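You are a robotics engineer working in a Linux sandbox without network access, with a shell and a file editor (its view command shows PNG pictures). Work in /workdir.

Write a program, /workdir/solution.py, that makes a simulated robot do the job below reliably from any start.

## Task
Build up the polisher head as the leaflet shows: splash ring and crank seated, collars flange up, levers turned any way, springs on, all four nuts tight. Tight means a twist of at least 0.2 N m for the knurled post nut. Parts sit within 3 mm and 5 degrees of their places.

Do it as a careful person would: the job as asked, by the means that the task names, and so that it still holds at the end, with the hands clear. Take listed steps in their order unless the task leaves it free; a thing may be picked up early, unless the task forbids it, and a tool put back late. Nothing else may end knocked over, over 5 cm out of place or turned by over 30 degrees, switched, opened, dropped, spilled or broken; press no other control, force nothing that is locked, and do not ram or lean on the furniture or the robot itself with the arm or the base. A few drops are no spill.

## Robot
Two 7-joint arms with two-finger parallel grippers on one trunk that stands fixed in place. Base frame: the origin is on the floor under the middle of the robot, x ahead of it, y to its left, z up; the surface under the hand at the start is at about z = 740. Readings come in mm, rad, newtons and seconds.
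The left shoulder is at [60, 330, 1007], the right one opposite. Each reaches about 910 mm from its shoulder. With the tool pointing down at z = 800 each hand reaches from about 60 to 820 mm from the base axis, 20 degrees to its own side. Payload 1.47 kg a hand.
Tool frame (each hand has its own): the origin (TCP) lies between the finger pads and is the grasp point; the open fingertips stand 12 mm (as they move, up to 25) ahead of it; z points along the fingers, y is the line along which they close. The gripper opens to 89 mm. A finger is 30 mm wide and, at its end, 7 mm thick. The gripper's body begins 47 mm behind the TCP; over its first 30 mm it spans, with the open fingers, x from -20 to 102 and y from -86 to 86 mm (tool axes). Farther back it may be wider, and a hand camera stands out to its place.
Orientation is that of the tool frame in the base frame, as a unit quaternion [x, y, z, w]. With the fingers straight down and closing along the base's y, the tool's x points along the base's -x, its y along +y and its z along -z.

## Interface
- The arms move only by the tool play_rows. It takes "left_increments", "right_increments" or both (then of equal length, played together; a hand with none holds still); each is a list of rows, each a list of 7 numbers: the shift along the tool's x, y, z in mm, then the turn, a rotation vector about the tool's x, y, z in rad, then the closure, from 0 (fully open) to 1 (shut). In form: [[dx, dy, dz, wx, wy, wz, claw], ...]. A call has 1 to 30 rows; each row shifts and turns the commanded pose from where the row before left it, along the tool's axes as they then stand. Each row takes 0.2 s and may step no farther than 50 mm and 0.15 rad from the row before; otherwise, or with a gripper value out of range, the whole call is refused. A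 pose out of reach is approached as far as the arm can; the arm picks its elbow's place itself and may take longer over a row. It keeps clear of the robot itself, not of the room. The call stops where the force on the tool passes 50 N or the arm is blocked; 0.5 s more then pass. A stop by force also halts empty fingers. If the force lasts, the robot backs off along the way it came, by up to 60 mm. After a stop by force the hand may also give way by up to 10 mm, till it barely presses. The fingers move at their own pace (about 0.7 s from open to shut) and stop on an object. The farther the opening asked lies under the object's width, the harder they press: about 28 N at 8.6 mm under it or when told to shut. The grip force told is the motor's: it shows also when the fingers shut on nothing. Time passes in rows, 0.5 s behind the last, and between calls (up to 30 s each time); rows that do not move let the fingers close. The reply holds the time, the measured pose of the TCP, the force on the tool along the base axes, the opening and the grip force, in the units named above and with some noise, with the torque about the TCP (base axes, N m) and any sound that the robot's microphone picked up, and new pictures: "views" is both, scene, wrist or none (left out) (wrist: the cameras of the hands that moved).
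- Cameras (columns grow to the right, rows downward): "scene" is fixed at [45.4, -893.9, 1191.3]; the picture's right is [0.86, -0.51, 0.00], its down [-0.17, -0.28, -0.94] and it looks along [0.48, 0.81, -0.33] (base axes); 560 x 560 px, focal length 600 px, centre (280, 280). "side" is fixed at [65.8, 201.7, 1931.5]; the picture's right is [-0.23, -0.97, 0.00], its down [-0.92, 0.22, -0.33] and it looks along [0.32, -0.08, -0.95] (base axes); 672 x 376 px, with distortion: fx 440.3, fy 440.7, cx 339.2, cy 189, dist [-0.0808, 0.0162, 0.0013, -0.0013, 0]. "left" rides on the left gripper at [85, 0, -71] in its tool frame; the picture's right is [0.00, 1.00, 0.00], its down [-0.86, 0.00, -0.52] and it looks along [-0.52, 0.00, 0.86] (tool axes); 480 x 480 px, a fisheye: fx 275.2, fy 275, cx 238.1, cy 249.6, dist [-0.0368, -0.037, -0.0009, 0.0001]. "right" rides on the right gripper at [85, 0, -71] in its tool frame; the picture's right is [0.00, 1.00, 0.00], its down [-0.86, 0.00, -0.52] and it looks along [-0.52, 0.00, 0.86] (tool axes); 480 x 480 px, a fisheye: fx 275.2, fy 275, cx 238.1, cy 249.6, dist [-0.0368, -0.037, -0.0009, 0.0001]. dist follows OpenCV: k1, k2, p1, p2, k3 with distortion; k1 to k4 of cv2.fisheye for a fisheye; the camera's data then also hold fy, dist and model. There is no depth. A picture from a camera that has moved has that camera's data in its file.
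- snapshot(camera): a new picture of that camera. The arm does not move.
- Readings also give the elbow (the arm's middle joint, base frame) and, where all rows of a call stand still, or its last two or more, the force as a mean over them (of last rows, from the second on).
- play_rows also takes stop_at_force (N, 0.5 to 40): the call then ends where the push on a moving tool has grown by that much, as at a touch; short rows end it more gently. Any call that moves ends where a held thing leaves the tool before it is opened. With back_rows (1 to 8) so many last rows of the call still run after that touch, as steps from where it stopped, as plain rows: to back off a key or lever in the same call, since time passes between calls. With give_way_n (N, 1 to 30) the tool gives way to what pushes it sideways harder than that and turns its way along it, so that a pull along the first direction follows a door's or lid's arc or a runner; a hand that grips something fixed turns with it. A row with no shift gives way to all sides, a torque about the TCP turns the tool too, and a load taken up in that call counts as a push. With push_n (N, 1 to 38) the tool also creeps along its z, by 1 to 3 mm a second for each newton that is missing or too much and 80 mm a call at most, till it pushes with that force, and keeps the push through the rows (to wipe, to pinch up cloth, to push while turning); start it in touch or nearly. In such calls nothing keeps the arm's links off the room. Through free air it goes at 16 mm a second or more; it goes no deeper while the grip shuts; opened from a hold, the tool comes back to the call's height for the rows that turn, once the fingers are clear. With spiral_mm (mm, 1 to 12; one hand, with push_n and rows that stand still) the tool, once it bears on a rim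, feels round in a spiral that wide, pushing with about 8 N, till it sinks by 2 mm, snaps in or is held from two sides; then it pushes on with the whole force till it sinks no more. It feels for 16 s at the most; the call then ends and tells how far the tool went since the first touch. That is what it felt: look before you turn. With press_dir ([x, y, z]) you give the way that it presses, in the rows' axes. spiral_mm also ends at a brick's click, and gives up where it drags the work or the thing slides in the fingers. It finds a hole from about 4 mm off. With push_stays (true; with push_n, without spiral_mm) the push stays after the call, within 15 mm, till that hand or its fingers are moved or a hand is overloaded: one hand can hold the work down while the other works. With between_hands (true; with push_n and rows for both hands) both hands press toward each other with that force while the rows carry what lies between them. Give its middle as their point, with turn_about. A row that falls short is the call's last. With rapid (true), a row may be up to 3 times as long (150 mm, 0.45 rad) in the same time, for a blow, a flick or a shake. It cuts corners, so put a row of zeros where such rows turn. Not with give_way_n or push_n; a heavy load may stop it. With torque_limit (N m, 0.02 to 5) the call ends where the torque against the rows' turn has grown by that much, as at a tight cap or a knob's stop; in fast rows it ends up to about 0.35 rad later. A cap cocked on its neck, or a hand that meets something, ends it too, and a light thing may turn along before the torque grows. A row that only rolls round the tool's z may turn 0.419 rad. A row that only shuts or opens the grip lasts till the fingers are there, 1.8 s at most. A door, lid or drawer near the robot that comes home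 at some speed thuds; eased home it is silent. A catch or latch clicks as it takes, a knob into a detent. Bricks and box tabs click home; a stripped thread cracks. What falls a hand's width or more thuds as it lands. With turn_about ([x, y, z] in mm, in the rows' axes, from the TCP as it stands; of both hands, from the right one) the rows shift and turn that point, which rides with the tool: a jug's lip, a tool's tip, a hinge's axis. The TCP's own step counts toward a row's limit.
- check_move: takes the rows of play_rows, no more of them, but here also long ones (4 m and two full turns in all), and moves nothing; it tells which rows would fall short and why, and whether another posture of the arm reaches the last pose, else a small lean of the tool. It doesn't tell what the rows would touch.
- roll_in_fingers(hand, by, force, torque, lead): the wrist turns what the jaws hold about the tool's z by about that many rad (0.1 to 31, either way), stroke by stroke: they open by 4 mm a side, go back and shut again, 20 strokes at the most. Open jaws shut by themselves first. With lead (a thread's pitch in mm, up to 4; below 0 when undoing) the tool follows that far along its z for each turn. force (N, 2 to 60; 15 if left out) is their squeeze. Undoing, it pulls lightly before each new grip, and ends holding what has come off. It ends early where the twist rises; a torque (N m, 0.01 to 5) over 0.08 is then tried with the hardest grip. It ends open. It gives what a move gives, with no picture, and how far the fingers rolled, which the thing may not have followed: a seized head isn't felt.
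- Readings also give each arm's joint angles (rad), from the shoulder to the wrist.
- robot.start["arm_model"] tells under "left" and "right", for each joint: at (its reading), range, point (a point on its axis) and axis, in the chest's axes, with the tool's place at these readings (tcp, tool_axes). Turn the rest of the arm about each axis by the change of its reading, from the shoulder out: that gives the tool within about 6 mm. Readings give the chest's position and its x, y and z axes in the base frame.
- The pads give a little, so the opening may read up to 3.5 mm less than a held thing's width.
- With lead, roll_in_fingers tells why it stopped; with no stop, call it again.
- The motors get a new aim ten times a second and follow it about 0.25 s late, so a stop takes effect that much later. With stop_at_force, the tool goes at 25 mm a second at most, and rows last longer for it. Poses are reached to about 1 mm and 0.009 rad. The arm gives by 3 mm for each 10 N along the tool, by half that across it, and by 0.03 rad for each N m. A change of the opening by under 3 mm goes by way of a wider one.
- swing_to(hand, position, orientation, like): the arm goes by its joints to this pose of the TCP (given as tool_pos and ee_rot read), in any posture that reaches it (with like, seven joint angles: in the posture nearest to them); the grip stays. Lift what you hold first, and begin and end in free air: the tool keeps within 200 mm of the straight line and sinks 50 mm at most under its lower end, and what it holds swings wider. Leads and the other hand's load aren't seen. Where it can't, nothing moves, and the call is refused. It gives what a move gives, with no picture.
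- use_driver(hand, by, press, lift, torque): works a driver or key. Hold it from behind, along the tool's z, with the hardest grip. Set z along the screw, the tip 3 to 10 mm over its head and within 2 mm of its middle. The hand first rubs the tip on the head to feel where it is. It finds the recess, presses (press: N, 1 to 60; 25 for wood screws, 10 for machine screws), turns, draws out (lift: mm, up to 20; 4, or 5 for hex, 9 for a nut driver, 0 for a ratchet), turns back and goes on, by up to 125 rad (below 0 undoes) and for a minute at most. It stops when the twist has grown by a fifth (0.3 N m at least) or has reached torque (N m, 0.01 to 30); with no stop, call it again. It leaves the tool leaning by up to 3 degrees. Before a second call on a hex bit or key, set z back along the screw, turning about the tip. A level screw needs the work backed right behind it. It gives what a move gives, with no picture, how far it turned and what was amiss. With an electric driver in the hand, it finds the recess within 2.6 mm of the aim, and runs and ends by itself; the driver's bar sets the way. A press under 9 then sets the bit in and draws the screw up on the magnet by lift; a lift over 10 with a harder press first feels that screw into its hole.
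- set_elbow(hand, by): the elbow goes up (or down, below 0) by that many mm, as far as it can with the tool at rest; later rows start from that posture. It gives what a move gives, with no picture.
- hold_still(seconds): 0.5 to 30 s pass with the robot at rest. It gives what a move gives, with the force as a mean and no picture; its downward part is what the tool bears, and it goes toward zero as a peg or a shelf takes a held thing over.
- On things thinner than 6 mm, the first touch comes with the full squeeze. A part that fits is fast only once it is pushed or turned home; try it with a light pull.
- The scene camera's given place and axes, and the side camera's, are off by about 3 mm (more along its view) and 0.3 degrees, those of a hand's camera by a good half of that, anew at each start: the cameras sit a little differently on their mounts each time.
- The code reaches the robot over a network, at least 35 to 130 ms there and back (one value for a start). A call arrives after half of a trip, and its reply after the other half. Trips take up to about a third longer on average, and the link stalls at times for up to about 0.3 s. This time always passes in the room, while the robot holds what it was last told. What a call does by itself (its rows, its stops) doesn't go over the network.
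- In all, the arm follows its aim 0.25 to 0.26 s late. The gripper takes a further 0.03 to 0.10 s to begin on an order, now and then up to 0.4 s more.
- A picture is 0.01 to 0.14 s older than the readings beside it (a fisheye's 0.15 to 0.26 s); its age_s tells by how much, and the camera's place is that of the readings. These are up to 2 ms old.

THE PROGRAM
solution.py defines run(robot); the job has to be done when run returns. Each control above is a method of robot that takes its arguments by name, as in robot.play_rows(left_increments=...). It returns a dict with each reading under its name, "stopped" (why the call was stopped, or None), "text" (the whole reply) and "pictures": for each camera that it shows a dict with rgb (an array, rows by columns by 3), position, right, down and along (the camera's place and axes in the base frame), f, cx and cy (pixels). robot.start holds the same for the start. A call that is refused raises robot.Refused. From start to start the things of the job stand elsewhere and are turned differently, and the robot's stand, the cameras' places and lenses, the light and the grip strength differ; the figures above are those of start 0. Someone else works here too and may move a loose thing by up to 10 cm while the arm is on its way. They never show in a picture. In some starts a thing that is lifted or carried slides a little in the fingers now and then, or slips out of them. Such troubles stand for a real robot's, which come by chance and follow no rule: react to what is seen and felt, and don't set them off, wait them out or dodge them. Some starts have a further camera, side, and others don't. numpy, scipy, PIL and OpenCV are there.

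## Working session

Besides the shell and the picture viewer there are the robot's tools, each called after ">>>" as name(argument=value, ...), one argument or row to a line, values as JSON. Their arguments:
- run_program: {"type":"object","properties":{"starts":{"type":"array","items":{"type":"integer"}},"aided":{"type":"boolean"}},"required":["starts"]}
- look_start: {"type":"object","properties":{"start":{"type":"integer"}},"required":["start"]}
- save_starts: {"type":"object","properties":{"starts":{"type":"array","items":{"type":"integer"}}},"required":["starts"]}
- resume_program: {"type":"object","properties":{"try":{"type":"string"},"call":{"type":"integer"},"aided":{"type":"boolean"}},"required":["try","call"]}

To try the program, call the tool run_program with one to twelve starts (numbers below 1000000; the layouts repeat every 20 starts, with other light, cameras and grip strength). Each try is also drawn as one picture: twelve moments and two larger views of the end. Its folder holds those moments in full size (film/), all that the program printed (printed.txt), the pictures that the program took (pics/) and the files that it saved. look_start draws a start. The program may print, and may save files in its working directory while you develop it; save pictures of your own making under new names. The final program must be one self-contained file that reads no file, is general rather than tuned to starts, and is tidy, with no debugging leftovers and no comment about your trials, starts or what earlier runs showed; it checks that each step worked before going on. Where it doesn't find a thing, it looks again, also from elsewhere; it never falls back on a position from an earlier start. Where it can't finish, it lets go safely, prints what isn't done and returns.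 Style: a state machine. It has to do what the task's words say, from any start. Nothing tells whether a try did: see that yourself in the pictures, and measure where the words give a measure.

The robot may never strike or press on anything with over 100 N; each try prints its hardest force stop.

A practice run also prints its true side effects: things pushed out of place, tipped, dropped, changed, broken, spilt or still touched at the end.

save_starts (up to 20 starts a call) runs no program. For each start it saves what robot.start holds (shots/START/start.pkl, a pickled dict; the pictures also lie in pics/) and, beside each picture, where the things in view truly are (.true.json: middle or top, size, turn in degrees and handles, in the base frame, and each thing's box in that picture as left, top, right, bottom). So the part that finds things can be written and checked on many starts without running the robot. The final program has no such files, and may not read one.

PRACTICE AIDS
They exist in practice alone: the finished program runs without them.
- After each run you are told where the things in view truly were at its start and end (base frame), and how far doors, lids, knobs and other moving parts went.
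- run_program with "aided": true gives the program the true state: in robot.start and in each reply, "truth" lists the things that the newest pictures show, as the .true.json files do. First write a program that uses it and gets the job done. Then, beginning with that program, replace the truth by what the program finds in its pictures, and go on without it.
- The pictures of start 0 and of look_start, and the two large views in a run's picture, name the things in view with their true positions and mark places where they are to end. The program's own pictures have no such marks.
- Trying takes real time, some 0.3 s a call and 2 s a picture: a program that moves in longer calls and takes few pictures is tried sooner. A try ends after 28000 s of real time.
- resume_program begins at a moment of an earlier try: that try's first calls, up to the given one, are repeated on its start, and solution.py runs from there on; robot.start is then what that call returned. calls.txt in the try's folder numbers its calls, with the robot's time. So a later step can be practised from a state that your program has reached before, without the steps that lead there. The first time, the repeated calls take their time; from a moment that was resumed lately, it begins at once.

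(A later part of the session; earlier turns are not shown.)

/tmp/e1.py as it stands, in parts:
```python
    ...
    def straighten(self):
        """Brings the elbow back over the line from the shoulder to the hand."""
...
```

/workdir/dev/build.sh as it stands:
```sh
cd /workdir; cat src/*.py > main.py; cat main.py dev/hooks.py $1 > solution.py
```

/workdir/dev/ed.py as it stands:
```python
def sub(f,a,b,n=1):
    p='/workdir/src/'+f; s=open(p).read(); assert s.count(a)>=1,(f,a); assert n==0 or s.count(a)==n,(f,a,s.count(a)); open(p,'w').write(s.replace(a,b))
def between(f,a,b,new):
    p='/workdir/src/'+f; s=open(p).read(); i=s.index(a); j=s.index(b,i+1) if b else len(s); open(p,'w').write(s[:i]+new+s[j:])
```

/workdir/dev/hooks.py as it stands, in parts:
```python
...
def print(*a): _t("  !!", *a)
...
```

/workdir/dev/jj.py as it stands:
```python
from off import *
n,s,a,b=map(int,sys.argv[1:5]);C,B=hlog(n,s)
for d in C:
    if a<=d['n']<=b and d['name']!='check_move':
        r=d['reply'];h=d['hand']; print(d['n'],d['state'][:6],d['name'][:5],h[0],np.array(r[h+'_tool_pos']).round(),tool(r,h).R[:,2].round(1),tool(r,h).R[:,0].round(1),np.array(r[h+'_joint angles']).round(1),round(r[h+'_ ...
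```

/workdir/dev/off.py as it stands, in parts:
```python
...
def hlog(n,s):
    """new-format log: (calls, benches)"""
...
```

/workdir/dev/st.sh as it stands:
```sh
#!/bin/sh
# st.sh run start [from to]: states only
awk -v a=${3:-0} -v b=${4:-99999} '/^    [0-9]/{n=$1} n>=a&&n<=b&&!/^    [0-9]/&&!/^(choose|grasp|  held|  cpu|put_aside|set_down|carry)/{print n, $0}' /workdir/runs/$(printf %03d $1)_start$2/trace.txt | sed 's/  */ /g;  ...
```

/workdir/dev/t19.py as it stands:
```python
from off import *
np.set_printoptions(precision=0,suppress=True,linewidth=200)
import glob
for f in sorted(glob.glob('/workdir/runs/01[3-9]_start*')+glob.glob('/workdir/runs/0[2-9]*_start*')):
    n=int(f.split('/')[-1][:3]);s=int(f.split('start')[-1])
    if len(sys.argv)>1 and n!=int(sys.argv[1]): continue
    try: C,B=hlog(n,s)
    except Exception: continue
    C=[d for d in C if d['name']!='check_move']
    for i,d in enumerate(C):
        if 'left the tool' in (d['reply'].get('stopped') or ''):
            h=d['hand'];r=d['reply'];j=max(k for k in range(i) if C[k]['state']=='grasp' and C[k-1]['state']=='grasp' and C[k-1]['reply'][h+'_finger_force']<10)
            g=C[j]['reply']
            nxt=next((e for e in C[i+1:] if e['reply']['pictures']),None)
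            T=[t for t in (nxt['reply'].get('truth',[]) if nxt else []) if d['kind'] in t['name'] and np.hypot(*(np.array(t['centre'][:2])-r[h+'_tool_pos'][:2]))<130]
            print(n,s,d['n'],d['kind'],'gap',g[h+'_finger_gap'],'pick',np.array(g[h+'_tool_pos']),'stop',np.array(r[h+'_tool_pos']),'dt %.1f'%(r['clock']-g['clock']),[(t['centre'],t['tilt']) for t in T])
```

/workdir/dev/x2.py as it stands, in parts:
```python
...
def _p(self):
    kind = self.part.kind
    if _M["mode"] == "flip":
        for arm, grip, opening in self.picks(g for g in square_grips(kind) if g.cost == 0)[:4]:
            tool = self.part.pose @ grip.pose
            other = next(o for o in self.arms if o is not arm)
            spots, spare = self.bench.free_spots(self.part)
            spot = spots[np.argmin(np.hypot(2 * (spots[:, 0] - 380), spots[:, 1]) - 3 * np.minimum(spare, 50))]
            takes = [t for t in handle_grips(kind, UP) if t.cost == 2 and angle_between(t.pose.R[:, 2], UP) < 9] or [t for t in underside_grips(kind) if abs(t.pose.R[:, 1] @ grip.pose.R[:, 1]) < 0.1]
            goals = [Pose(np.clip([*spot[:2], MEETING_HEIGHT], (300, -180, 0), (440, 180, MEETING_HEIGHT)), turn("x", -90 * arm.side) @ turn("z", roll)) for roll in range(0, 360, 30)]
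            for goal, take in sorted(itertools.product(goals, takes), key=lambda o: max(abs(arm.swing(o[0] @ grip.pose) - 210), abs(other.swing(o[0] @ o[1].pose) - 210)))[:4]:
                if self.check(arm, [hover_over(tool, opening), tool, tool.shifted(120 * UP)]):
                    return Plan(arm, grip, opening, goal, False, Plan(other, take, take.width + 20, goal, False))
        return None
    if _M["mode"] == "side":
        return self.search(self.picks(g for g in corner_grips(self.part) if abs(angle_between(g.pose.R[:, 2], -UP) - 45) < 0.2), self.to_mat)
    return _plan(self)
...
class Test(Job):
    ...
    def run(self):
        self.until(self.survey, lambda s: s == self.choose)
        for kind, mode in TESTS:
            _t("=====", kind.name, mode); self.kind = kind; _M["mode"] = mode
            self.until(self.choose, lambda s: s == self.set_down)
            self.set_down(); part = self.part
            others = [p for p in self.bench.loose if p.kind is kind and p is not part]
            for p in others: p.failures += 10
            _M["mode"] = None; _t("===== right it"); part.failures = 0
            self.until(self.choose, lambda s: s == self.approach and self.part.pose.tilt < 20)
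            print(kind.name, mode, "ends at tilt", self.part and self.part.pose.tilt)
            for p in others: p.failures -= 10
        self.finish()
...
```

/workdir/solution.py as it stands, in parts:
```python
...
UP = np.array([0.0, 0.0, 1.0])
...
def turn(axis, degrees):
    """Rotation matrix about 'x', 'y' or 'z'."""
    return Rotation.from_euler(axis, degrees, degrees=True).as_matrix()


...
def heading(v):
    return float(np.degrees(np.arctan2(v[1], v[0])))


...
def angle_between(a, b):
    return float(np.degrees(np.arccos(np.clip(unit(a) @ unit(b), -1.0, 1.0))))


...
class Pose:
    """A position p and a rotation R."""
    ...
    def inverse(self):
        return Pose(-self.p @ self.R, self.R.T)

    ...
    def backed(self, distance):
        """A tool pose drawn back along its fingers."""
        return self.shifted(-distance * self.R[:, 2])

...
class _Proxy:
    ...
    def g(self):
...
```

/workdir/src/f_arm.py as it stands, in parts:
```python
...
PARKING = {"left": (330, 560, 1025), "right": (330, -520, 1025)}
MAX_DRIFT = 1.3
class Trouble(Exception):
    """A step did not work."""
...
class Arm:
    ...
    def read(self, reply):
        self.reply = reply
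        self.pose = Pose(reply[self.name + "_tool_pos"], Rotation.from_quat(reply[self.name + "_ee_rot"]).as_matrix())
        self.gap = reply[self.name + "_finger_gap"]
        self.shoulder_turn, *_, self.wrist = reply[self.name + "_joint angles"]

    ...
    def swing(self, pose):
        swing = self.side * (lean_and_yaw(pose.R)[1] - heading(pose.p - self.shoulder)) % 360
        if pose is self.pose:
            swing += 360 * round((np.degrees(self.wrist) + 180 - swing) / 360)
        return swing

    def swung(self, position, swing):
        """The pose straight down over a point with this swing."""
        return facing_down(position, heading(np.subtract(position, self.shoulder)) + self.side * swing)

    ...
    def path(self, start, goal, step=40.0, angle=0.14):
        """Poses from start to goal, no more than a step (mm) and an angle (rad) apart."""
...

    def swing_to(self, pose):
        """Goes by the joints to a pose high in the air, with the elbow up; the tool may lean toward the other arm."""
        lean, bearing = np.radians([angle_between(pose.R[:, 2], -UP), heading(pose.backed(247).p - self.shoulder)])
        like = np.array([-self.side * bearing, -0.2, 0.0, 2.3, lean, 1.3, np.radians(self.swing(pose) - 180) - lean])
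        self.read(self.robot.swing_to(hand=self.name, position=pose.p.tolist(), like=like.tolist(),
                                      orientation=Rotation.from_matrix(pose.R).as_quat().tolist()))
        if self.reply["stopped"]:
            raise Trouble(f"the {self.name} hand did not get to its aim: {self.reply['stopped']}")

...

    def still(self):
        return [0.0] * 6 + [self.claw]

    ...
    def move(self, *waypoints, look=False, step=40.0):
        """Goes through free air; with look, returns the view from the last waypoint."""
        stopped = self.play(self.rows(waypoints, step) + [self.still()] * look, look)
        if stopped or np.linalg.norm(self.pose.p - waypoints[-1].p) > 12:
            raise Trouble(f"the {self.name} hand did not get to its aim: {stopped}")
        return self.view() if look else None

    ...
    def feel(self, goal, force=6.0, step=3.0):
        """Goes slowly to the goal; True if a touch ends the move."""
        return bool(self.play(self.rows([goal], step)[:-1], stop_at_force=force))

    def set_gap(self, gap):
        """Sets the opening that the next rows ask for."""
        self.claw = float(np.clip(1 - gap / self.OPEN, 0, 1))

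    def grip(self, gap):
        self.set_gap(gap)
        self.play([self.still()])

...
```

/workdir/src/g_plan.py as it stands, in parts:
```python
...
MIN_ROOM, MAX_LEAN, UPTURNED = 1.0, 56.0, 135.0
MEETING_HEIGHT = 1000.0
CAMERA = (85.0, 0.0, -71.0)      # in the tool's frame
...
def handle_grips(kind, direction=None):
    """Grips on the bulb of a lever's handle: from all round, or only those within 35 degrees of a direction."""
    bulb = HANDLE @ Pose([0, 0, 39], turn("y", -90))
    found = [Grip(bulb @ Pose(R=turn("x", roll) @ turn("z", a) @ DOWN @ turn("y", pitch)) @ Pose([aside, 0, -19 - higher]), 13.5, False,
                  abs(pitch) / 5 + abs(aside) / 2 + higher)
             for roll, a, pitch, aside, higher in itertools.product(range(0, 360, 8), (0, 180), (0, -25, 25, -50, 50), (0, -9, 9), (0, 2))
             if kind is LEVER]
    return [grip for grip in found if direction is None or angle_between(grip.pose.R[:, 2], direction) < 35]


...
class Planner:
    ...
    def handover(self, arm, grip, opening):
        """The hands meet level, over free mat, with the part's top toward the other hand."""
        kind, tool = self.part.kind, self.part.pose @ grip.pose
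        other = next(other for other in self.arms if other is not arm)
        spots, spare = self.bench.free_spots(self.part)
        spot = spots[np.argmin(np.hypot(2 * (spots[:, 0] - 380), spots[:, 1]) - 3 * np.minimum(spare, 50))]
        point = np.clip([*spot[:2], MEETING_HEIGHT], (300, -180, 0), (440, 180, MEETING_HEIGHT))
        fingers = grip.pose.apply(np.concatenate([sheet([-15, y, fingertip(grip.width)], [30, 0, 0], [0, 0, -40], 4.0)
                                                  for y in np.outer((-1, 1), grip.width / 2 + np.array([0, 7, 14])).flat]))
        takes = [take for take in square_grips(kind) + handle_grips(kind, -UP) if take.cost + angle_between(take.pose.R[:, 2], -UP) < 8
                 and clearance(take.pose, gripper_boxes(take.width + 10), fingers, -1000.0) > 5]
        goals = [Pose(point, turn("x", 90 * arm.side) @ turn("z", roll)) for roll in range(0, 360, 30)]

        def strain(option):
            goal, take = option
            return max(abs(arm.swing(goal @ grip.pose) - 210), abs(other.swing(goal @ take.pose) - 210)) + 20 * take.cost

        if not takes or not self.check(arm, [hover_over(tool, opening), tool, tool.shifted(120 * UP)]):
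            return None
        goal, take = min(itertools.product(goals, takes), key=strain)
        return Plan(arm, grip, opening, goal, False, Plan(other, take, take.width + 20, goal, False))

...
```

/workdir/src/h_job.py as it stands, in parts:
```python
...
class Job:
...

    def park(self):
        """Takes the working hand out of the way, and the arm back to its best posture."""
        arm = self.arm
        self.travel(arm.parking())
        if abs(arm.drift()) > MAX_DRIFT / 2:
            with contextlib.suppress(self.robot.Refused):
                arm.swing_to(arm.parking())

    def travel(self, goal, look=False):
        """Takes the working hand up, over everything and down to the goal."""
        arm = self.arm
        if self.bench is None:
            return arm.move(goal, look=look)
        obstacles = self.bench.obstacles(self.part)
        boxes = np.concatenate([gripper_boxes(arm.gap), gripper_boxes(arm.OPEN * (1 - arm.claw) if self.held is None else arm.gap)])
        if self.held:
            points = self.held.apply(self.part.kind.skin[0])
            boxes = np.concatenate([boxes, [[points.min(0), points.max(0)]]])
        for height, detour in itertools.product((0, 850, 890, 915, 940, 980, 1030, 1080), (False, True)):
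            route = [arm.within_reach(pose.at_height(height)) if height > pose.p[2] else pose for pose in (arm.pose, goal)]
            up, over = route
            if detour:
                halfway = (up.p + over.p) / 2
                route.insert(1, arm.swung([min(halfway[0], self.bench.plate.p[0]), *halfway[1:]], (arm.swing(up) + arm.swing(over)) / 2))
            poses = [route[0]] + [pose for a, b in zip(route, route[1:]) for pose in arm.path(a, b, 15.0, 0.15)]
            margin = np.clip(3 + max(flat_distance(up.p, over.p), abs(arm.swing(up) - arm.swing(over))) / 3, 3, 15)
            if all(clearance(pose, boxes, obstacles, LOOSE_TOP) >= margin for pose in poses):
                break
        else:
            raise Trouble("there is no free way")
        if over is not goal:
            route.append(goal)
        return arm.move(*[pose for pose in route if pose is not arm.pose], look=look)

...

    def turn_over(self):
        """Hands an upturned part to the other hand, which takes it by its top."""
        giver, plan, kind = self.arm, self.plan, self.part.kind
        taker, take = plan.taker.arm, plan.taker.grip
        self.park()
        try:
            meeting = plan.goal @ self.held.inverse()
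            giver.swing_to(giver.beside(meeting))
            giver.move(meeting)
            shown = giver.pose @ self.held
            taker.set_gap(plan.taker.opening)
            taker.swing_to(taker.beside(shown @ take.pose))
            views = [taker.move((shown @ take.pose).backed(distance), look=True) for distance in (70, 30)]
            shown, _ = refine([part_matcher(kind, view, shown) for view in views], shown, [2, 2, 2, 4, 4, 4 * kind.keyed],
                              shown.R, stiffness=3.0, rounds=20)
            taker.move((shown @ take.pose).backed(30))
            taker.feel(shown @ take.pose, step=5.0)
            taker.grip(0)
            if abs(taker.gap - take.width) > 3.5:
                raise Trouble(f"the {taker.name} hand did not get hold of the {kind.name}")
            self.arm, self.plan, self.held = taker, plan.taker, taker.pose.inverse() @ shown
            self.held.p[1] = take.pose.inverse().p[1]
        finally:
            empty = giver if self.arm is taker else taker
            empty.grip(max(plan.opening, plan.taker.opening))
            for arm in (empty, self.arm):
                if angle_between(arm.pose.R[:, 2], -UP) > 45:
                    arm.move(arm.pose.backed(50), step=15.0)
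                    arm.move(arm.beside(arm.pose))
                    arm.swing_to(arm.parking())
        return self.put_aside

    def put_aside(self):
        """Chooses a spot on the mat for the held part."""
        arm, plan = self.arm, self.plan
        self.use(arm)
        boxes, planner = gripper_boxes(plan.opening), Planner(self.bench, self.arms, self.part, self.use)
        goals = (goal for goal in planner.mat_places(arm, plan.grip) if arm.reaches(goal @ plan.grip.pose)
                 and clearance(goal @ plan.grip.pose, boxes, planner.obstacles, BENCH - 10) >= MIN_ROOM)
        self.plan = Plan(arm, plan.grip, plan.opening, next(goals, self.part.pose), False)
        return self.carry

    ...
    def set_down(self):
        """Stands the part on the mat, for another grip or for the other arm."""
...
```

```bash
cd /workdir/dev; cat > /tmp/e6.py <<'E'
import sys; sys.path.insert(0,'/workdir/dev')
from ed import *
between('f_arm.py','    def swing_to(self, pose):','    def still(self)','''    def straighten(self):
        """Brings the elbow back over the line from the shoulder to the wrist; the tool may lean toward the other arm."""
        pose = self.pose
        lean, bearing = np.radians([angle_between(pose.R[:, 2], -UP), heading(pose.backed(247).p - self.shoulder)])
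        like = np.array([-self.side * bearing, -0.2, 0.0, 2.3, 0.7 * lean, 1.3 + 0.5 * lean, np.radians(self.swing(pose) - 180) - lean])
        if abs(self.shoulder_turn - like[0]) > MAX_DRIFT / 2:
            with contextlib.suppress(self.robot.Refused):
                self.read(self.robot.swing_to(hand=self.name, position=pose.p.tolist(), like=like.tolist(),
                                              orientation=Rotation.from_matrix(pose.R).as_quat().tolist()))

    def parking(self):
        return self.swung(PARKING[self.name], np.clip(self.swing(self.pose), 30, 330))

    def reach_across(self, pose):
        """Goes from the parking place to a level pose that points toward the other arm."""
        self.move(Pose([pose.p[0], 300 * self.side, pose.p[2]], pose.R))
        self.straighten()
        self.move(pose)

''')
between('h_job.py','    def park(self):','    def travel(','''    def park(self):
        self.travel(self.arm.parking())
        self.arm.straighten()

''')
between('h_job.py','    def turn_over(self):','    def put_aside(','''    def turn_over(self):
        """Hands an upturned part to the other hand, which takes it by its top."""
        giver, plan = self.arm, self.plan
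        taker, take = plan.taker.arm, plan.taker.grip
        self.park()
        try:
            giver.reach_across(plan.goal @ self.held.inverse())
            tool = giver.pose @ self.held @ take.pose
            taker.set_gap(plan.taker.opening)
            taker.reach_across(tool.backed(35))
            taker.feel(tool, step=5.0)
            taker.grip(0)
            if abs(taker.gap - take.width) > 3.5:
                raise Trouble(f"the {taker.name} hand did not get hold of the {self.part.kind.name}")
            self.arm, self.plan, self.held = taker, plan.taker, take.pose.inverse()
        finally:
            empty = giver if self.arm is taker else taker
            empty.grip(max(plan.opening, plan.taker.opening))
            for arm in (empty, self.arm):
                if angle_between(arm.pose.R[:, 2], -UP) > 45:
                    arm.move(arm.pose.backed(50), step=15.0)
                arm.move(arm.parking())
                arm.straighten()
        return self.put_aside

''')
between('g_plan.py','''        """The hands meet level''','''        fingers = grip.pose.apply''','''        """The hands meet level, with the part's top toward the other hand."""
        kind, tool = self.part.kind, self.part.pose @ grip.pose
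        other = next(other for other in self.arms if other is not arm)
''')
sub('g_plan.py','Pose(point, turn(','Pose(MEETING, turn(')
sub('g_plan.py','MEETING_HEIGHT = 1000.0','MEETING = (420.0, 0.0, 1000.0)   # where one hand gives a part to the other')
sub('g_plan.py','13.5, False','14.5, False')
sub('g_plan.py','''other, take, take.width + 20''','''other, take, take.width + 16''')
E
python /tmp/e6.py; python - <<'E'
s=open('x2.py').read()
s=s.replace('Pose(np.clip([*spot[:2], MEETING_HEIGHT], (300, -180, 0), (440, 180, MEETING_HEIGHT))','Pose(MEETING').replace('if g.cost == 0)[:4]','if g.cost < 3)[:8]').replace('self.set_down(); part = self.part','self.held and self.set_down(); part = self.part')
open('x2.py','w').write(s)
E
sh build.sh dev/x2.py; python -c "import ast;ast.parse(open('../solution.py').read())"; sh st.sh 18 8 214 218 200
```

```text
214 !! lever flip ends at tilt 12.999999999882643
214 ===== crank flip
214 inspect 511s crank [428.7 522.7 755 ] tilt 0 yaw 5 f0.0
217 approach 519s crank [428.5 524 755 ] tilt 0 yaw 17 f0.0
217 !! no way was found to pick up a crank
217 inspect 519s crank [428.5 524 755 ] tilt 0 yaw 17 f1.0
```

>>> run_program(
  starts=[14,8],
  aided=true,
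)

```text
start 14: the program ran to its end; ended at 622 s after 240 calls; force stops 0; side effects: none; picture: runs/019_start14/film.png
truly, at the start (base frame, mm): splash ring middle [555.0, 313.0, 748.0], turned -96.0 degrees; orbit crank middle [669.0, 488.0, 753.0], turned -112.0 degrees; post collar middle [367.0, 229.0, 755.0], turned -13.0 degrees; loose clamp lever middle [656.0, -98.0, 751.0], turned -23.0 degrees; pressure spring middle [332.0, 32.0, 749.0], turned -68.0 degrees; post collar middle [393.0, 469.0, 755.0], turned 132.0 degrees; loose clamp lever middle [478.0, -116.0, 751.0], turned -173.0 degrees; pressure spring middle [367.0, -110.0, 749.0], turned 20.0 degrees; post collar middle [480.0, 496.0, 755.0], turned -145.0 degrees; loose clamp lever middle [699.0, -193.0, 751.0], turned 113.0 degrees; pressure spring middle [454.0, -345.0, 749.0], turned -115.0 degrees; post collar middle [552.0, 608.0, 755.0], turned -97.0 degrees; loose clamp lever middle [673.0, -355.0, 751.0], turned -149.0 degrees; pressure spring middle [416.0, -213.0, 749.0], turned -44.0 degrees; knurled post nut middle [347.0, -56.0, 748.0], turned -16.0 degrees; knurled post nut middle [351.0, 112.0, 748.0], turned 16.0 degrees
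truly, at the end (base frame, mm): splash ring middle [555.0, 313.0, 748.0], turned -96.0 degrees; orbit crank middle [360.0, -181.0, 753.0], turned -179.0 degrees; post collar middle [367.0, 229.0, 755.0], turned -13.0 degrees; loose clamp lever middle [363.0, -259.0, 751.0], turned 179.0 degrees; pressure spring middle [332.0, 32.0, 749.0], turned -68.0 degrees; post collar middle [418.0, 224.0, 755.0], turned 90.0 degrees; loose clamp lever middle [462.0, -136.0, 751.0], turned 19.0 degrees; pressure spring middle [367.0, -110.0, 749.0], turned 20.0 degrees; post collar middle [480.0, 496.0, 755.0], turned -145.0 degrees; loose clamp lever middle [699.0, -193.0, 751.0], turned 113.0 degrees; pressure spring middle [454.0, -345.0, 749.0], turned -115.0 degrees; post collar middle [552.0, 608.0, 755.0], turned -97.0 degrees; loose clamp lever middle [673.0, -355.0, 751.0], turned -149.0 degrees; pressure spring middle [416.0, -213.0, 749.0], turned -44.0 degrees; knurled post nut middle [347.0, -56.0, 748.0], turned -16.0 degrees; knurled post nut middle [351.0, 112.0, 748.0], turned 16.0 degrees

start 8: the program ran to its end; ended at 647 s after 258 calls; force stops 0; side effects: none; picture: runs/019_start8/film.png
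truly, at the start (base frame, mm): splash ring middle [629.0, 299.0, 748.0], turned 108.0 degrees; orbit crank middle [429.0, 523.0, 753.0], turned -72.0 degrees; post collar middle [335.0, 307.0, 755.0], turned 89.0 degrees; loose clamp lever middle [621.0, -228.0, 751.0], turned -174.0 degrees; pressure spring middle [379.0, -147.0, 749.0], turned -2.0 degrees; post collar middle [356.0, 432.0, 755.0], turned -105.0 degrees; loose clamp lever middle [650.0, -393.0, 751.0], turned 105.0 degrees; pressure spring middle [293.0, -148.0, 749.0], turned 68.0 degrees; post collar middle [393.0, 264.0, 755.0], turned 7.0 degrees; loose clamp lever middle [624.0, -300.0, 751.0], turned 4.0 degrees; pressure spring middle [264.0, -81.0, 749.0], turned -64.0 degrees; post collar middle [466.0, 407.0, 755.0], turned -70.0 degrees; loose clamp lever middle [486.0, -160.0, 751.0], turned -98.0 degrees; pressure spring middle [465.0, -488.0, 749.0], turned 12.0 degrees; knurled post nut middle [318.0, -32.0, 748.0], turned 42.0 degrees; knurled post nut middle [449.0, -330.0, 748.0], turned -141.0 degrees
truly, at the end (base frame, mm): splash ring middle [629.0, 299.0, 748.0], turned 108.0 degrees; orbit crank middle [464.0, 186.0, 753.0], turned -109.0 degrees; post collar middle [335.0, 307.0, 755.0], turned 89.0 degrees; loose clamp lever middle [343.0, -266.0, 751.0], turned 159.0 degrees; pressure spring middle [379.0, -147.0, 749.0], turned -2.0 degrees; post collar middle [356.0, 432.0, 755.0], turned -105.0 degrees; loose clamp lever middle [650.0, -393.0, 751.0], turned 105.0 degrees; pressure spring middle [293.0, -148.0, 749.0], turned 68.0 degrees; post collar middle [388.0, 230.0, 755.0], turned -33.0 degrees; loose clamp lever middle [323.0, 182.0, 751.0], turned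 39.0 degrees; pressure spring middle [264.0, -81.0, 749.0], turned -64.0 degrees; post collar middle [466.0, 407.0, 755.0], turned -70.0 degrees; loose clamp lever middle [486.0, -160.0, 751.0], turned -98.0 degrees; pressure spring middle [465.0, -488.0, 749.0], turned 12.0 degrees; knurled post nut middle [318.0, -32.0, 748.0], turned 42.0 degrees; knurled post nut middle [449.0, -330.0, 748.0], turned -141.0 degrees
```

```bash
cd /workdir/dev; for s in 8 14; do sh st.sh 19 $s 0 999 250| grep -E '!!|check' | cut -c1-200 | head -20; done; python t19.py 19; python - <<'E'
from off import *
for s in (8,14):
    C,B=hlog(19,s);print(min(min(d['reply']['left_elbow'][2],d['reply']['right_elbow'][2]) for d in C if d['name']!='check_move'))
E
```

```text
72 !! lever flip ends at tilt 13.000000001077096
127 !! collar flip ends at tilt 0.00011459665254114654
183 !! lever flip ends at tilt 12.999999999850745
212 !! a crank is not where it seemed to be
214 !! a crank is not where it seemed to be
221 !! grasp: the fingers closed to 28.9 mm, not on a crank
255 !! crank flip ends at tilt 0.00011459347208369784
256 !! not done: 1 x splash ring to put on, 1 x crank to put on, 4 x collar to put on, 4 x lever to put on, 4 x spring to put on, 4 x nut to put on
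70 !! lever flip ends at tilt 13.000000002344136
126 !! collar flip ends at tilt 0.00011459665254114654
184 !! lever flip ends at tilt 13.000000000841627
239 !! crank flip ends at tilt 0.00011459665254114654
240 !! not done: 1 x splash ring to put on, 1 x crank to put on, 4 x collar to put on, 4 x lever to put on, 4 x spring to put on, 4 x nut to put on
974.8
1094.8
```

```bash
cd /workdir; sh dev/build.sh
```

```text
(no output)
```

>>> run_program(
  starts=[1,2,3,8,10,11,13,15,16,17,19],
  aided=true,
)

```text
start 1: the program ran to its end; ended at 663 s after 294 calls; force stops 0; side effects: none; picture: runs/020_start1/film.png
truly, at the start (base frame, mm): splash ring middle [590.0, 277.0, 748.0], turned -92.0 degrees; orbit crank middle [418.0, 444.0, 753.0], turned 144.0 degrees; post collar middle [402.0, 341.0, 755.0], turned -157.0 degrees; loose clamp lever middle [691.0, -248.0, 751.0], turned 25.0 degrees; pressure spring middle [369.0, -219.0, 749.0], turned 88.0 degrees; post collar middle [597.0, 475.0, 755.0], turned 34.0 degrees; loose clamp lever middle [352.0, -36.0, 751.0], turned -81.0 degrees; pressure spring middle [354.0, -117.0, 749.0], turned 60.0 degrees; post collar middle [372.0, 219.0, 755.0], turned -5.0 degrees; loose clamp lever middle [486.0, -414.0, 751.0], turned 21.0 degrees; pressure spring middle [681.0, -28.0, 749.0], turned 16.0 degrees; post collar middle [464.0, 267.0, 755.0], turned -85.0 degrees; loose clamp lever middle [498.0, -311.0, 751.0], turned 155.0 degrees; pressure spring middle [453.0, -235.0, 749.0], turned -108.0 degrees; knurled post nut middle [375.0, -411.0, 748.0], turned 61.0 degrees; knurled post nut middle [368.0, 90.0, 748.0], turned -79.0 degrees
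truly, at the end (base frame, mm): splash ring middle [522.0, 21.0, 794.0], turned -121.0 degrees; orbit crank middle [522.0, 20.0, 805.0], turned -91.0 degrees; post collar middle [428.0, -74.0, 801.0], turned 159.0 degrees; loose clamp lever middle [602.0, -66.0, 828.0], turned 137.0 degrees; pressure spring middle [429.0, 114.0, 844.0], turned 113.0 degrees; post collar middle [616.0, -74.0, 801.0], turned -32.0 degrees; loose clamp lever middle [436.0, -60.0, 828.0], turned 48.0 degrees; pressure spring middle [616.0, 113.0, 844.0], turned 90.0 degrees; post collar middle [428.0, 114.0, 801.0], turned -6.0 degrees; loose clamp lever middle [607.0, 100.0, 828.0], turned -135.0 degrees; pressure spring middle [681.0, -28.0, 749.0], turned 16.0 degrees; post collar middle [616.0, 114.0, 801.0], turned -100.0 degrees; loose clamp lever middle [442.0, 105.0, 828.0], turned -45.0 degrees; pressure spring middle [616.0, -74.0, 844.0], turned -97.0 degrees; knurled post nut middle [375.0, -411.0, 748.0], turned 61.0 degrees; knurled post nut middle [368.0, 90.0, 748.0], turned -79.0 degrees

start 2: the program ran to its end; ended at 1266 s after 553 calls; force stops 0; side effects: none; picture: runs/020_start2/film.png
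truly, at the start (base frame, mm): splash ring middle [534.0, 347.0, 748.0], turned 5.0 degrees; orbit crank middle [356.0, 363.0, 753.0], turned 39.0 degrees; post collar middle [357.0, 230.0, 755.0], turned 59.0 degrees; loose clamp lever middle [649.0, -41.0, 751.0], turned -91.0 degrees; pressure spring middle [572.0, -92.0, 749.0], turned 111.0 degrees; post collar middle [295.0, 137.0, 755.0], turned 176.0 degrees; loose clamp lever middle [544.0, -182.0, 764.0], turned -2.0 degrees; pressure spring middle [286.0, -66.0, 749.0], turned -16.0 degrees; post collar middle [429.0, 541.0, 755.0], turned -75.0 degrees; loose clamp lever middle [673.0, -273.0, 751.0], turned 160.0 degrees; pressure spring middle [445.0, -81.0, 749.0], turned -78.0 degrees; post collar middle [506.0, 575.0, 755.0], turned 88.0 degrees; loose clamp lever middle [743.0, -369.0, 751.0], turned -91.0 degrees; pressure spring middle [357.0, -89.0, 749.0], turned -62.0 degrees; knurled post nut middle [388.0, -433.0, 748.0], turned 115.0 degrees; knurled post nut middle [459.0, -307.0, 748.0], turned -95.0 degrees
truly, at the end (base frame, mm): splash ring middle [473.0, 69.0, 794.0], turned -39.0 degrees; orbit crank middle [472.0, 70.0, 805.0], turned -89.0 degrees; post collar middle [378.0, -24.0, 801.0], turned 30.0 degrees; loose clamp lever middle [557.0, 151.0, 828.0], turned -136.0 degrees; pressure spring middle [378.0, -25.0, 844.0], turned 105.0 degrees; post collar middle [378.0, 164.0, 801.0], turned -170.0 degrees; loose clamp lever middle [553.0, -15.0, 828.0], turned 134.0 degrees; pressure spring middle [377.0, 164.0, 844.0], turned 12.0 degrees; post collar middle [566.0, 164.0, 801.0], turned -120.0 degrees; loose clamp lever middle [392.0, 155.0, 828.0], turned -45.0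 degrees; pressure spring middle [567.0, 164.0, 844.0], turned -47.0 degrees; post collar middle [566.0, -24.0, 801.0], turned 21.0 degrees; loose clamp lever middle [391.0, -14.0, 828.0], turned 25.0 degrees; pressure spring middle [567.0, -24.0, 844.0], turned -48.0 degrees; knurled post nut middle [566.0, 164.0, 861.0], turned 178.0 degrees; knurled post nut middle [566.0, -24.0, 861.0], turned -86.0 degrees

start 3: the program ran to its end; ended at 844 s after 348 calls; force stops 0; side effects: none; picture: runs/020_start3/film.png
truly, at the start (base frame, mm): splash ring middle [543.0, 270.0, 748.0], turned -171.0 degrees; orbit crank middle [391.0, 274.0, 753.0], turned -88.0 degrees; post collar middle [291.0, 380.0, 755.0], turned 169.0 degrees; loose clamp lever middle [375.0, -185.0, 751.0], turned 177.0 degrees; pressure spring middle [395.0, -379.0, 749.0], turned 98.0 degrees; post collar middle [313.0, 214.0, 755.0], turned -160.0 degrees; loose clamp lever middle [317.0, -413.0, 751.0], turned -30.0 degrees; pressure spring middle [653.0, -150.0, 749.0], turned -95.0 degrees; post collar middle [576.0, 484.0, 755.0], turned -29.0 degrees; loose clamp lever middle [515.0, -319.0, 763.0], turned 4.0 degrees; pressure spring middle [749.0, -391.0, 749.0], turned 20.0 degrees; post collar middle [492.0, 499.0, 755.0], turned 6.0 degrees; loose clamp lever middle [389.0, -566.0, 751.0], turned -90.0 degrees; pressure spring middle [480.0, -479.0, 749.0], turned 21.0 degrees; knurled post nut middle [575.0, -204.0, 748.0], turned 138.0 degrees; knurled post nut middle [621.0, -272.0, 748.0], turned -165.0 degrees
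truly, at the end (base frame, mm): splash ring middle [472.0, -29.0, 794.0], turned 141.0 degrees; orbit crank middle [472.0, -30.0, 805.0], turned -88.0 degrees; post collar middle [566.0, 64.0, 801.0], turned 122.0 degrees; loose clamp lever middle [387.0, -110.0, 828.0], turned 44.0 degrees; pressure spring middle [565.0, -124.0, 844.0], turned 132.0 degrees; post collar middle [566.0, -124.0, 801.0], turned 154.0 degrees; loose clamp lever middle [561.0, 48.0, 828.0], turned -120.0 degrees; pressure spring middle [566.0, 63.0, 845.0], turned -80.0 degrees; post collar middle [378.0, 64.0, 801.0], turned -88.0 degrees; loose clamp lever middle [552.0, -115.0, 828.0], turned 135.0 degrees; pressure spring middle [749.0, -391.0, 749.0], turned 20.0 degrees; post collar middle [378.0, -124.0, 801.0], turned -67.0 degrees; loose clamp lever middle [393.0, 57.0, 828.0], turned -36.0 degrees; pressure spring middle [378.0, 64.0, 844.0], turned 95.0 degrees; knurled post nut middle [575.0, -204.0, 748.0], turned 138.0 degrees; knurled post nut middle [621.0, -272.0, 748.0], turned -165.0 degrees

start 8: the program ran to its end; ended at 1405 s after 549 calls; force stops 0; side effects: none; picture: runs/020_start8/film.png
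truly, at the start (base frame, mm): splash ring middle [629.0, 299.0, 748.0], turned 108.0 degrees; orbit crank middle [429.0, 523.0, 753.0], turned -72.0 degrees; post collar middle [335.0, 307.0, 755.0], turned 89.0 degrees; loose clamp lever middle [621.0, -228.0, 751.0], turned -174.0 degrees; pressure spring middle [379.0, -147.0, 749.0], turned -2.0 degrees; post collar middle [356.0, 432.0, 755.0], turned -105.0 degrees; loose clamp lever middle [650.0, -393.0, 751.0], turned 105.0 degrees; pressure spring middle [293.0, -148.0, 749.0], turned 68.0 degrees; post collar middle [393.0, 264.0, 755.0], turned 7.0 degrees; loose clamp lever middle [624.0, -300.0, 751.0], turned 4.0 degrees; pressure spring middle [264.0, -81.0, 749.0], turned -64.0 degrees; post collar middle [466.0, 407.0, 755.0], turned -70.0 degrees; loose clamp lever middle [486.0, -160.0, 751.0], turned -98.0 degrees; pressure spring middle [465.0, -488.0, 749.0], turned 12.0 degrees; knurled post nut middle [318.0, -32.0, 748.0], turned 42.0 degrees; knurled post nut middle [449.0, -330.0, 748.0], turned -141.0 degrees
truly, at the end (base frame, mm): splash ring middle [473.0, 19.0, 794.0], turned 79.0 degrees; orbit crank middle [472.0, 20.0, 805.0], turned -91.0 degrees; post collar middle [566.0, 113.0, 801.0], turned 72.0 degrees; loose clamp lever middle [552.0, -66.0, 828.0], turned 134.0 degrees; pressure spring middle [566.0, 114.0, 844.0], turned 23.0 degrees; post collar middle [378.0, 114.0, 801.0], turned -160.0 degrees; loose clamp lever middle [383.0, -59.0, 828.0], turned 58.0 degrees; pressure spring middle [378.0, 115.0, 844.0], turned 96.0 degrees; post collar middle [566.0, -75.0, 801.0], turned -16.0 degrees; loose clamp lever middle [565.0, 98.0, 828.0], turned -105.0 degrees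; pressure spring middle [378.0, -75.0, 844.0], turned -51.0 degrees; post collar middle [378.0, -74.0, 801.0], turned -139.0 degrees; loose clamp lever middle [392.0, 106.0, 828.0], turned -43.0 degrees; pressure spring middle [566.0, -74.0, 844.0], turned 55.0 degrees; knurled post nut middle [378.0, 114.0, 861.0], turned 24.0 degrees; knurled post nut middle [566.0, 114.0, 861.0], turned -124.0 degrees

start 10: the program ran to its end; ended at 1167 s after 507 calls; force stops 0; side effects: none; picture: runs/020_start10/film.png
truly, at the start (base frame, mm): splash ring middle [496.0, 218.0, 748.0], turned -101.0 degrees; orbit crank middle [303.0, 302.0, 753.0], turned -98.0 degrees; post collar middle [262.0, 112.0, 755.0], turned -45.0 degrees; loose clamp lever middle [566.0, -456.0, 751.0], turned -27.0 degrees; pressure spring middle [587.0, -85.0, 749.0], turned -142.0 degrees; post collar middle [268.0, -32.0, 755.0], turned -114.0 degrees; loose clamp lever middle [410.0, -276.0, 754.0], turned -126.0 degrees; pressure spring middle [581.0, -300.0, 749.0], turned 115.0 degrees; post collar middle [251.0, 212.0, 755.0], turned 74.0 degrees; loose clamp lever middle [500.0, -190.0, 760.0], turned -173.0 degrees; pressure spring middle [513.0, -302.0, 749.0], turned 15.0 degrees; post collar middle [605.0, 420.0, 755.0], turned 129.0 degrees; loose clamp lever middle [258.0, -486.0, 751.0], turned -91.0 degrees; pressure spring middle [371.0, -477.0, 749.0], turned -101.0 degrees; knurled post nut middle [430.0, -383.0, 748.0], turned -14.0 degrees; knurled post nut middle [309.0, -239.0, 748.0], turned 56.0 degrees
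truly, at the end (base frame, mm): splash ring middle [421.0, -30.0, 794.0], turned -146.0 degrees; orbit crank middle [422.0, -30.0, 805.0], turned -88.0 degrees; post collar middle [328.0, -124.0, 801.0], turned -58.0 degrees; loose clamp lever middle [502.0, -115.0, 828.0], turned 134.0 degrees; pressure spring middle [328.0, -125.0, 844.0], turned -128.0 degrees; post collar middle [516.0, 64.0, 801.0], turned -77.0 degrees; loose clamp lever middle [333.0, -109.0, 828.0], turned 59.0 degrees; pressure spring middle [516.0, 64.0, 844.0], turned 145.0 degrees; post collar middle [328.0, 64.0, 801.0], turned 58.0 degrees; loose clamp lever middle [341.0, 55.0, 828.0], turned -45.0 degrees; pressure spring middle [327.0, 64.0, 844.0], turned 57.0 degrees; post collar middle [516.0, -124.0, 801.0], turned 69.0 degrees; loose clamp lever middle [507.0, 50.0, 828.0], turned -136.0 degrees; pressure spring middle [516.0, -124.0, 844.0], turned -46.0 degrees; knurled post nut middle [516.0, -124.0, 861.0], turned -8.0 degrees; knurled post nut middle [328.0, -124.0, 861.0], turned 45.0 degrees

start 11: the program ran to its end; ended at 1262 s after 554 calls; force stops 0; side effects: none; picture: runs/020_start11/film.png
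truly, at the start (base frame, mm): splash ring middle [533.0, 322.0, 748.0], turned 101.0 degrees; orbit crank middle [546.0, 535.0, 753.0], turned -160.0 degrees; post collar middle [381.0, 395.0, 755.0], turned 27.0 degrees; loose clamp lever middle [399.0, -255.0, 751.0], turned -13.0 degrees; pressure spring middle [603.0, -85.0, 749.0], turned 92.0 degrees; post collar middle [375.0, 494.0, 755.0], turned 10.0 degrees; loose clamp lever middle [539.0, -234.0, 763.0], turned 175.0 degrees; pressure spring middle [296.0, -151.0, 749.0], turned -173.0 degrees; post collar middle [470.0, 527.0, 755.0], turned -91.0 degrees; loose clamp lever middle [491.0, -443.0, 751.0], turned -75.0 degrees; pressure spring middle [474.0, -76.0, 749.0], turned 178.0 degrees; post collar middle [295.0, 241.0, 755.0], turned -33.0 degrees; loose clamp lever middle [679.0, -347.0, 751.0], turned -141.0 degrees; pressure spring middle [287.0, 21.0, 749.0], turned -12.0 degrees; knurled post nut middle [421.0, -433.0, 748.0], turned -18.0 degrees; knurled post nut middle [392.0, -312.0, 748.0], turned -115.0 degrees
truly, at the end (base frame, mm): splash ring middle [473.0, 70.0, 794.0], turned 69.0 degrees; orbit crank middle [472.0, 69.0, 805.0], turned -91.0 degrees; post collar middle [566.0, 164.0, 801.0], turned -6.0 degrees; loose clamp lever middle [552.0, -16.0, 828.0], turned 135.0 degrees; pressure spring middle [566.0, -24.0, 844.0], turned 90.0 degrees; post collar middle [378.0, 164.0, 801.0], turned -43.0 degrees; loose clamp lever middle [391.0, 155.0, 828.0], turned -46.0 degrees; pressure spring middle [377.0, -25.0, 844.0], turned -160.0 degrees; post collar middle [566.0, -24.0, 801.0], turned -151.0 degrees; loose clamp lever middle [557.0, 150.0, 828.0], turned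 -136.0 degrees; pressure spring middle [377.0, 164.0, 844.0], turned -153.0 degrees; post collar middle [378.0, -25.0, 801.0], turned -72.0 degrees; loose clamp lever middle [390.0, -14.0, 828.0], turned 30.0 degrees; pressure spring middle [566.0, 164.0, 844.0], turned 14.0 degrees; knurled post nut middle [378.0, -24.0, 861.0], turned 15.0 degrees; knurled post nut middle [566.0, -24.0, 861.0], turned -106.0 degrees

start 13: the program ran to its end; ended at 1028 s after 457 calls; force stops 0; side effects: none; picture: runs/020_start13/film.png
truly, at the start (base frame, mm): splash ring middle [503.0, 364.0, 748.0], turned -4.0 degrees; orbit crank middle [361.0, 564.0, 753.0], turned -118.0 degrees; post collar middle [256.0, 37.0, 755.0], turned -142.0 degrees; loose clamp lever middle [250.0, -127.0, 751.0], turned 71.0 degrees; pressure spring middle [648.0, -159.0, 749.0], turned -168.0 degrees; post collar middle [366.0, 384.0, 755.0], turned -45.0 degrees; loose clamp lever middle [283.0, -267.0, 751.0], turned -111.0 degrees; pressure spring middle [269.0, 109.0, 749.0], turned 16.0 degrees; post collar middle [303.0, 398.0, 755.0], turned 144.0 degrees; loose clamp lever middle [521.0, -127.0, 754.0], turned 76.0 degrees; pressure spring middle [409.0, -333.0, 749.0], turned -89.0 degrees; post collar middle [268.0, 213.0, 755.0], turned 44.0 degrees; loose clamp lever middle [465.0, -256.0, 763.0], turned 1.0 degrees; pressure spring middle [383.0, -33.0, 749.0], turned -59.0 degrees; knurled post nut middle [316.0, -88.0, 748.0], turned 55.0 degrees; knurled post nut middle [389.0, -157.0, 748.0], turned -3.0 degrees
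truly, at the end (base frame, mm): splash ring middle [422.0, 119.0, 794.0], turned -33.0 degrees; orbit crank middle [422.0, 119.0, 805.0], turned -90.0 degrees; post collar middle [328.0, 25.0, 801.0], turned -144.0 degrees; loose clamp lever middle [507.0, 200.0, 828.0], turned -135.0 degrees; pressure spring middle [516.0, 25.0, 844.0], turned -154.0 degrees; post collar middle [328.0, 214.0, 801.0], turned -80.0 degrees; loose clamp lever middle [341.0, 205.0, 828.0], turned -47.0 degrees; pressure spring middle [516.0, 214.0, 844.0], turned 45.0 degrees; post collar middle [516.0, 214.0, 801.0], turned 115.0 degrees; loose clamp lever middle [337.0, 39.0, 828.0], turned 44.0 degrees; pressure spring middle [328.0, 25.0, 844.0], turned -31.0 degrees; post collar middle [516.0, 26.0, 801.0], turned 44.0 degrees; loose clamp lever middle [503.0, 35.0, 828.0], turned 134.0 degrees; pressure spring middle [327.0, 214.0, 844.0], turned -24.0 degrees; knurled post nut middle [516.0, 214.0, 861.0], turned 70.0 degrees; knurled post nut middle [328.0, 214.0, 861.0], turned -3.0 degrees

start 15: the program ran to its end; ended at 1181 s after 545 calls; force stops 0; side effects: none; picture: runs/020_start15/film.png
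truly, at the start (base frame, mm): splash ring middle [453.0, 218.0, 748.0], turned -98.0 degrees; orbit crank middle [547.0, 488.0, 753.0], turned -26.0 degrees; post collar middle [496.0, 377.0, 755.0], turned 120.0 degrees; loose clamp lever middle [592.0, -282.0, 751.0], turned -139.0 degrees; pressure spring middle [530.0, -190.0, 749.0], turned 61.0 degrees; post collar middle [329.0, 362.0, 755.0], turned 118.0 degrees; loose clamp lever middle [488.0, -342.0, 763.0], turned -50.0 degrees; pressure spring middle [312.0, -299.0, 749.0], turned -56.0 degrees; post collar middle [291.0, 187.0, 755.0], turned 107.0 degrees; loose clamp lever middle [322.0, -456.0, 751.0], turned -81.0 degrees; pressure spring middle [257.0, -339.0, 749.0], turned 36.0 degrees; post collar middle [383.0, 419.0, 755.0], turned 91.0 degrees; loose clamp lever middle [483.0, -492.0, 754.0], turned -28.0 degrees; pressure spring middle [250.0, -432.0, 749.0], turned 83.0 degrees; knurled post nut middle [268.0, -218.0, 748.0], turned -14.0 degrees; knurled post nut middle [423.0, -432.0, 748.0], turned -94.0 degrees
truly, at the end (base frame, mm): splash ring middle [422.0, -29.0, 794.0], turned -127.0 degrees; orbit crank middle [422.0, -30.0, 805.0], turned -91.0 degrees; post collar middle [328.0, -124.0, 801.0], turned 103.0 degrees; loose clamp lever middle [502.0, -116.0, 828.0], turned 136.0 degrees; pressure spring middle [516.0, 64.0, 844.0], turned 90.0 degrees; post collar middle [516.0, 64.0, 801.0], turned 87.0 degrees; loose clamp lever middle [505.0, 52.0, 828.0], turned -144.0 degrees; pressure spring middle [516.0, -125.0, 844.0], turned -41.0 degrees; post collar middle [328.0, 64.0, 801.0], turned 81.0 degrees; loose clamp lever middle [341.0, 55.0, 828.0], turned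 -46.0 degrees; pressure spring middle [328.0, -125.0, 844.0], turned 81.0 degrees; post collar middle [516.0, -124.0, 801.0], turned 30.0 degrees; loose clamp lever middle [336.0, -110.0, 828.0], turned 45.0 degrees; pressure spring middle [327.0, 64.0, 844.0], turned 178.0 degrees; knurled post nut middle [328.0, -124.0, 861.0], turned -24.0 degrees; knurled post nut middle [516.0, 64.0, 861.0], turned -61.0 degrees

start 16: the program ran to its end; ended at 1181 s after 507 calls; force stops 0; side effects: none; picture: runs/020_start16/film.png
truly, at the start (base frame, mm): splash ring middle [602.0, 266.0, 748.0], turned -91.0 degrees; orbit crank middle [677.0, 430.0, 753.0], turned -102.0 degrees; post collar middle [448.0, 267.0, 755.0], turned -40.0 degrees; loose clamp lever middle [356.0, -231.0, 751.0], turned -162.0 degrees; pressure spring middle [299.0, 29.0, 749.0], turned -180.0 degrees; post collar middle [308.0, -45.0, 755.0], turned 153.0 degrees; loose clamp lever middle [658.0, -268.0, 751.0], turned -120.0 degrees; pressure spring middle [647.0, -109.0, 749.0], turned 2.0 degrees; post collar middle [334.0, 194.0, 755.0], turned 113.0 degrees; loose clamp lever middle [466.0, -156.0, 751.0], turned 44.0 degrees; pressure spring middle [424.0, -468.0, 749.0], turned -27.0 degrees; post collar middle [536.0, 397.0, 755.0], turned -89.0 degrees; loose clamp lever middle [563.0, -488.0, 751.0], turned 131.0 degrees; pressure spring middle [327.0, -406.0, 749.0], turned -79.0 degrees; knurled post nut middle [349.0, -338.0, 748.0], turned -153.0 degrees; knurled post nut middle [289.0, -149.0, 748.0], turned 159.0 degrees
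truly, at the end (base frame, mm): splash ring middle [473.0, 20.0, 794.0], turned -121.0 degrees; orbit crank middle [472.0, 19.0, 805.0], turned -90.0 degrees; post collar middle [566.0, 114.0, 801.0], turned -56.0 degrees; loose clamp lever middle [383.0, -59.0, 828.0], turned 59.0 degrees; pressure spring middle [378.0, -75.0, 844.0], turned 164.0 degrees; post collar middle [378.0, 114.0, 801.0], turned -172.0 degrees; loose clamp lever middle [557.0, 100.0, 828.0], turned -137.0 degrees; pressure spring middle [566.0, 114.0, 844.0], turned 17.0 degrees; post collar middle [378.0, -74.0, 801.0], turned 82.0 degrees; loose clamp lever middle [388.0, 101.0, 828.0], turned -66.0 degrees; pressure spring middle [378.0, 114.0, 844.0], turned 43.0 degrees; post collar middle [566.0, -75.0, 801.0], turned -125.0 degrees; loose clamp lever middle [552.0, -65.0, 828.0], turned 133.0 degrees; pressure spring middle [566.0, -74.0, 844.0], turned -34.0 degrees; knurled post nut middle [566.0, 114.0, 861.0], turned -135.0 degrees; knurled post nut middle [378.0, 114.0, 861.0], turned 147.0 degrees

start 17: the program ran to its end; ended at 1113 s after 487 calls; force stops 0; side effects: none; picture: runs/020_start17/film.png
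truly, at the start (base frame, mm): splash ring middle [513.0, 338.0, 748.0], turned -16.0 degrees; orbit crank middle [278.0, 562.0, 753.0], turned 63.0 degrees; post collar middle [347.0, 386.0, 755.0], turned 120.0 degrees; loose clamp lever middle [583.0, -215.0, 751.0], turned 100.0 degrees; pressure spring middle [594.0, -93.0, 749.0], turned -70.0 degrees; post collar middle [293.0, 287.0, 755.0], turned -39.0 degrees; loose clamp lever middle [670.0, -263.0, 751.0], turned 68.0 degrees; pressure spring middle [430.0, -226.0, 749.0], turned 55.0 degrees; post collar middle [254.0, 429.0, 755.0], turned -176.0 degrees; loose clamp lever middle [397.0, -310.0, 751.0], turned -91.0 degrees; pressure spring middle [295.0, -76.0, 749.0], turned -47.0 degrees; post collar middle [256.0, 213.0, 755.0], turned -123.0 degrees; loose clamp lever middle [344.0, -397.0, 751.0], turned -87.0 degrees; pressure spring middle [350.0, -201.0, 749.0], turned -88.0 degrees; knurled post nut middle [417.0, -163.0, 748.0], turned -75.0 degrees; knurled post nut middle [427.0, -104.0, 748.0], turned 28.0 degrees
truly, at the end (base frame, mm): splash ring middle [422.0, 69.0, 794.0], turned -46.0 degrees; orbit crank middle [422.0, 70.0, 805.0], turned -89.0 degrees; post collar middle [516.0, 164.0, 801.0], turned 88.0 degrees; loose clamp lever middle [502.0, -15.0, 828.0], turned 134.0 degrees; pressure spring middle [516.0, 164.0, 844.0], turned -41.0 degrees; post collar middle [328.0, -25.0, 801.0], turned -82.0 degrees; loose clamp lever middle [341.0, 154.0, 828.0], turned -47.0 degrees; pressure spring middle [327.0, 164.0, 844.0], turned 104.0 degrees; post collar middle [516.0, -24.0, 801.0], turned 128.0 degrees; loose clamp lever middle [507.0, 151.0, 828.0], turned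 -138.0 degrees; pressure spring middle [327.0, -25.0, 844.0], turned -46.0 degrees; post collar middle [328.0, 164.0, 801.0], turned -120.0 degrees; loose clamp lever middle [342.0, -17.0, 828.0], turned 15.0 degrees; pressure spring middle [516.0, -25.0, 844.0], turned -54.0 degrees; knurled post nut middle [328.0, 164.0, 861.0], turned -74.0 degrees; knurled post nut middle [516.0, -24.0, 861.0], turned 15.0 degrees

start 19: the program ran to its end; ended at 1213 s after 535 calls; force stops 0; side effects: none; picture: runs/020_start19/film.png
truly, at the start (base frame, mm): splash ring middle [458.0, 285.0, 748.0], turned 89.0 degrees; orbit crank middle [415.0, 457.0, 753.0], turned -35.0 degrees; post collar middle [341.0, 152.0, 755.0], turned 168.0 degrees; loose clamp lever middle [577.0, -264.0, 751.0], turned -84.0 degrees; pressure spring middle [320.0, 54.0, 749.0], turned 21.0 degrees; post collar middle [300.0, -73.0, 755.0], turned -138.0 degrees; loose clamp lever middle [639.0, -538.0, 751.0], turned -111.0 degrees; pressure spring middle [281.0, -319.0, 749.0], turned -111.0 degrees; post collar middle [287.0, 224.0, 755.0], turned 104.0 degrees; loose clamp lever middle [313.0, -463.0, 751.0], turned 51.0 degrees; pressure spring middle [655.0, -372.0, 749.0], turned 125.0 degrees; post collar middle [312.0, 342.0, 755.0], turned -50.0 degrees; loose clamp lever middle [442.0, -390.0, 751.0], turned -3.0 degrees; pressure spring middle [327.0, -349.0, 749.0], turned -66.0 degrees; knurled post nut middle [415.0, -236.0, 748.0], turned 78.0 degrees; knurled post nut middle [407.0, -177.0, 748.0], turned -92.0 degrees
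truly, at the end (base frame, mm): splash ring middle [471.0, -30.0, 794.0], turned 43.0 degrees; orbit crank middle [472.0, -30.0, 805.0], turned -92.0 degrees; post collar middle [378.0, 64.0, 801.0], turned 172.0 degrees; loose clamp lever middle [382.0, -109.0, 828.0], turned 60.0 degrees; pressure spring middle [377.0, -125.0, 844.0], turned 0.0 degrees; post collar middle [565.0, -124.0, 801.0], turned -169.0 degrees; loose clamp lever middle [552.0, -116.0, 828.0], turned 135.0 degrees; pressure spring middle [566.0, -125.0, 844.0], turned -91.0 degrees; post collar middle [378.0, -124.0, 801.0], turned 74.0 degrees; loose clamp lever middle [392.0, 56.0, 828.0], turned -43.0 degrees; pressure spring middle [565.0, 64.0, 844.0], turned 170.0 degrees; post collar middle [566.0, 64.0, 801.0], turned -80.0 degrees; loose clamp lever middle [564.0, 47.0, 828.0], turned -107.0 degrees; pressure spring middle [377.0, 64.0, 844.0], turned -7.0 degrees; knurled post nut middle [566.0, 64.0, 861.0], turned 81.0 degrees; knurled post nut middle [378.0, -124.0, 861.0], turned -147.0 degrees
```

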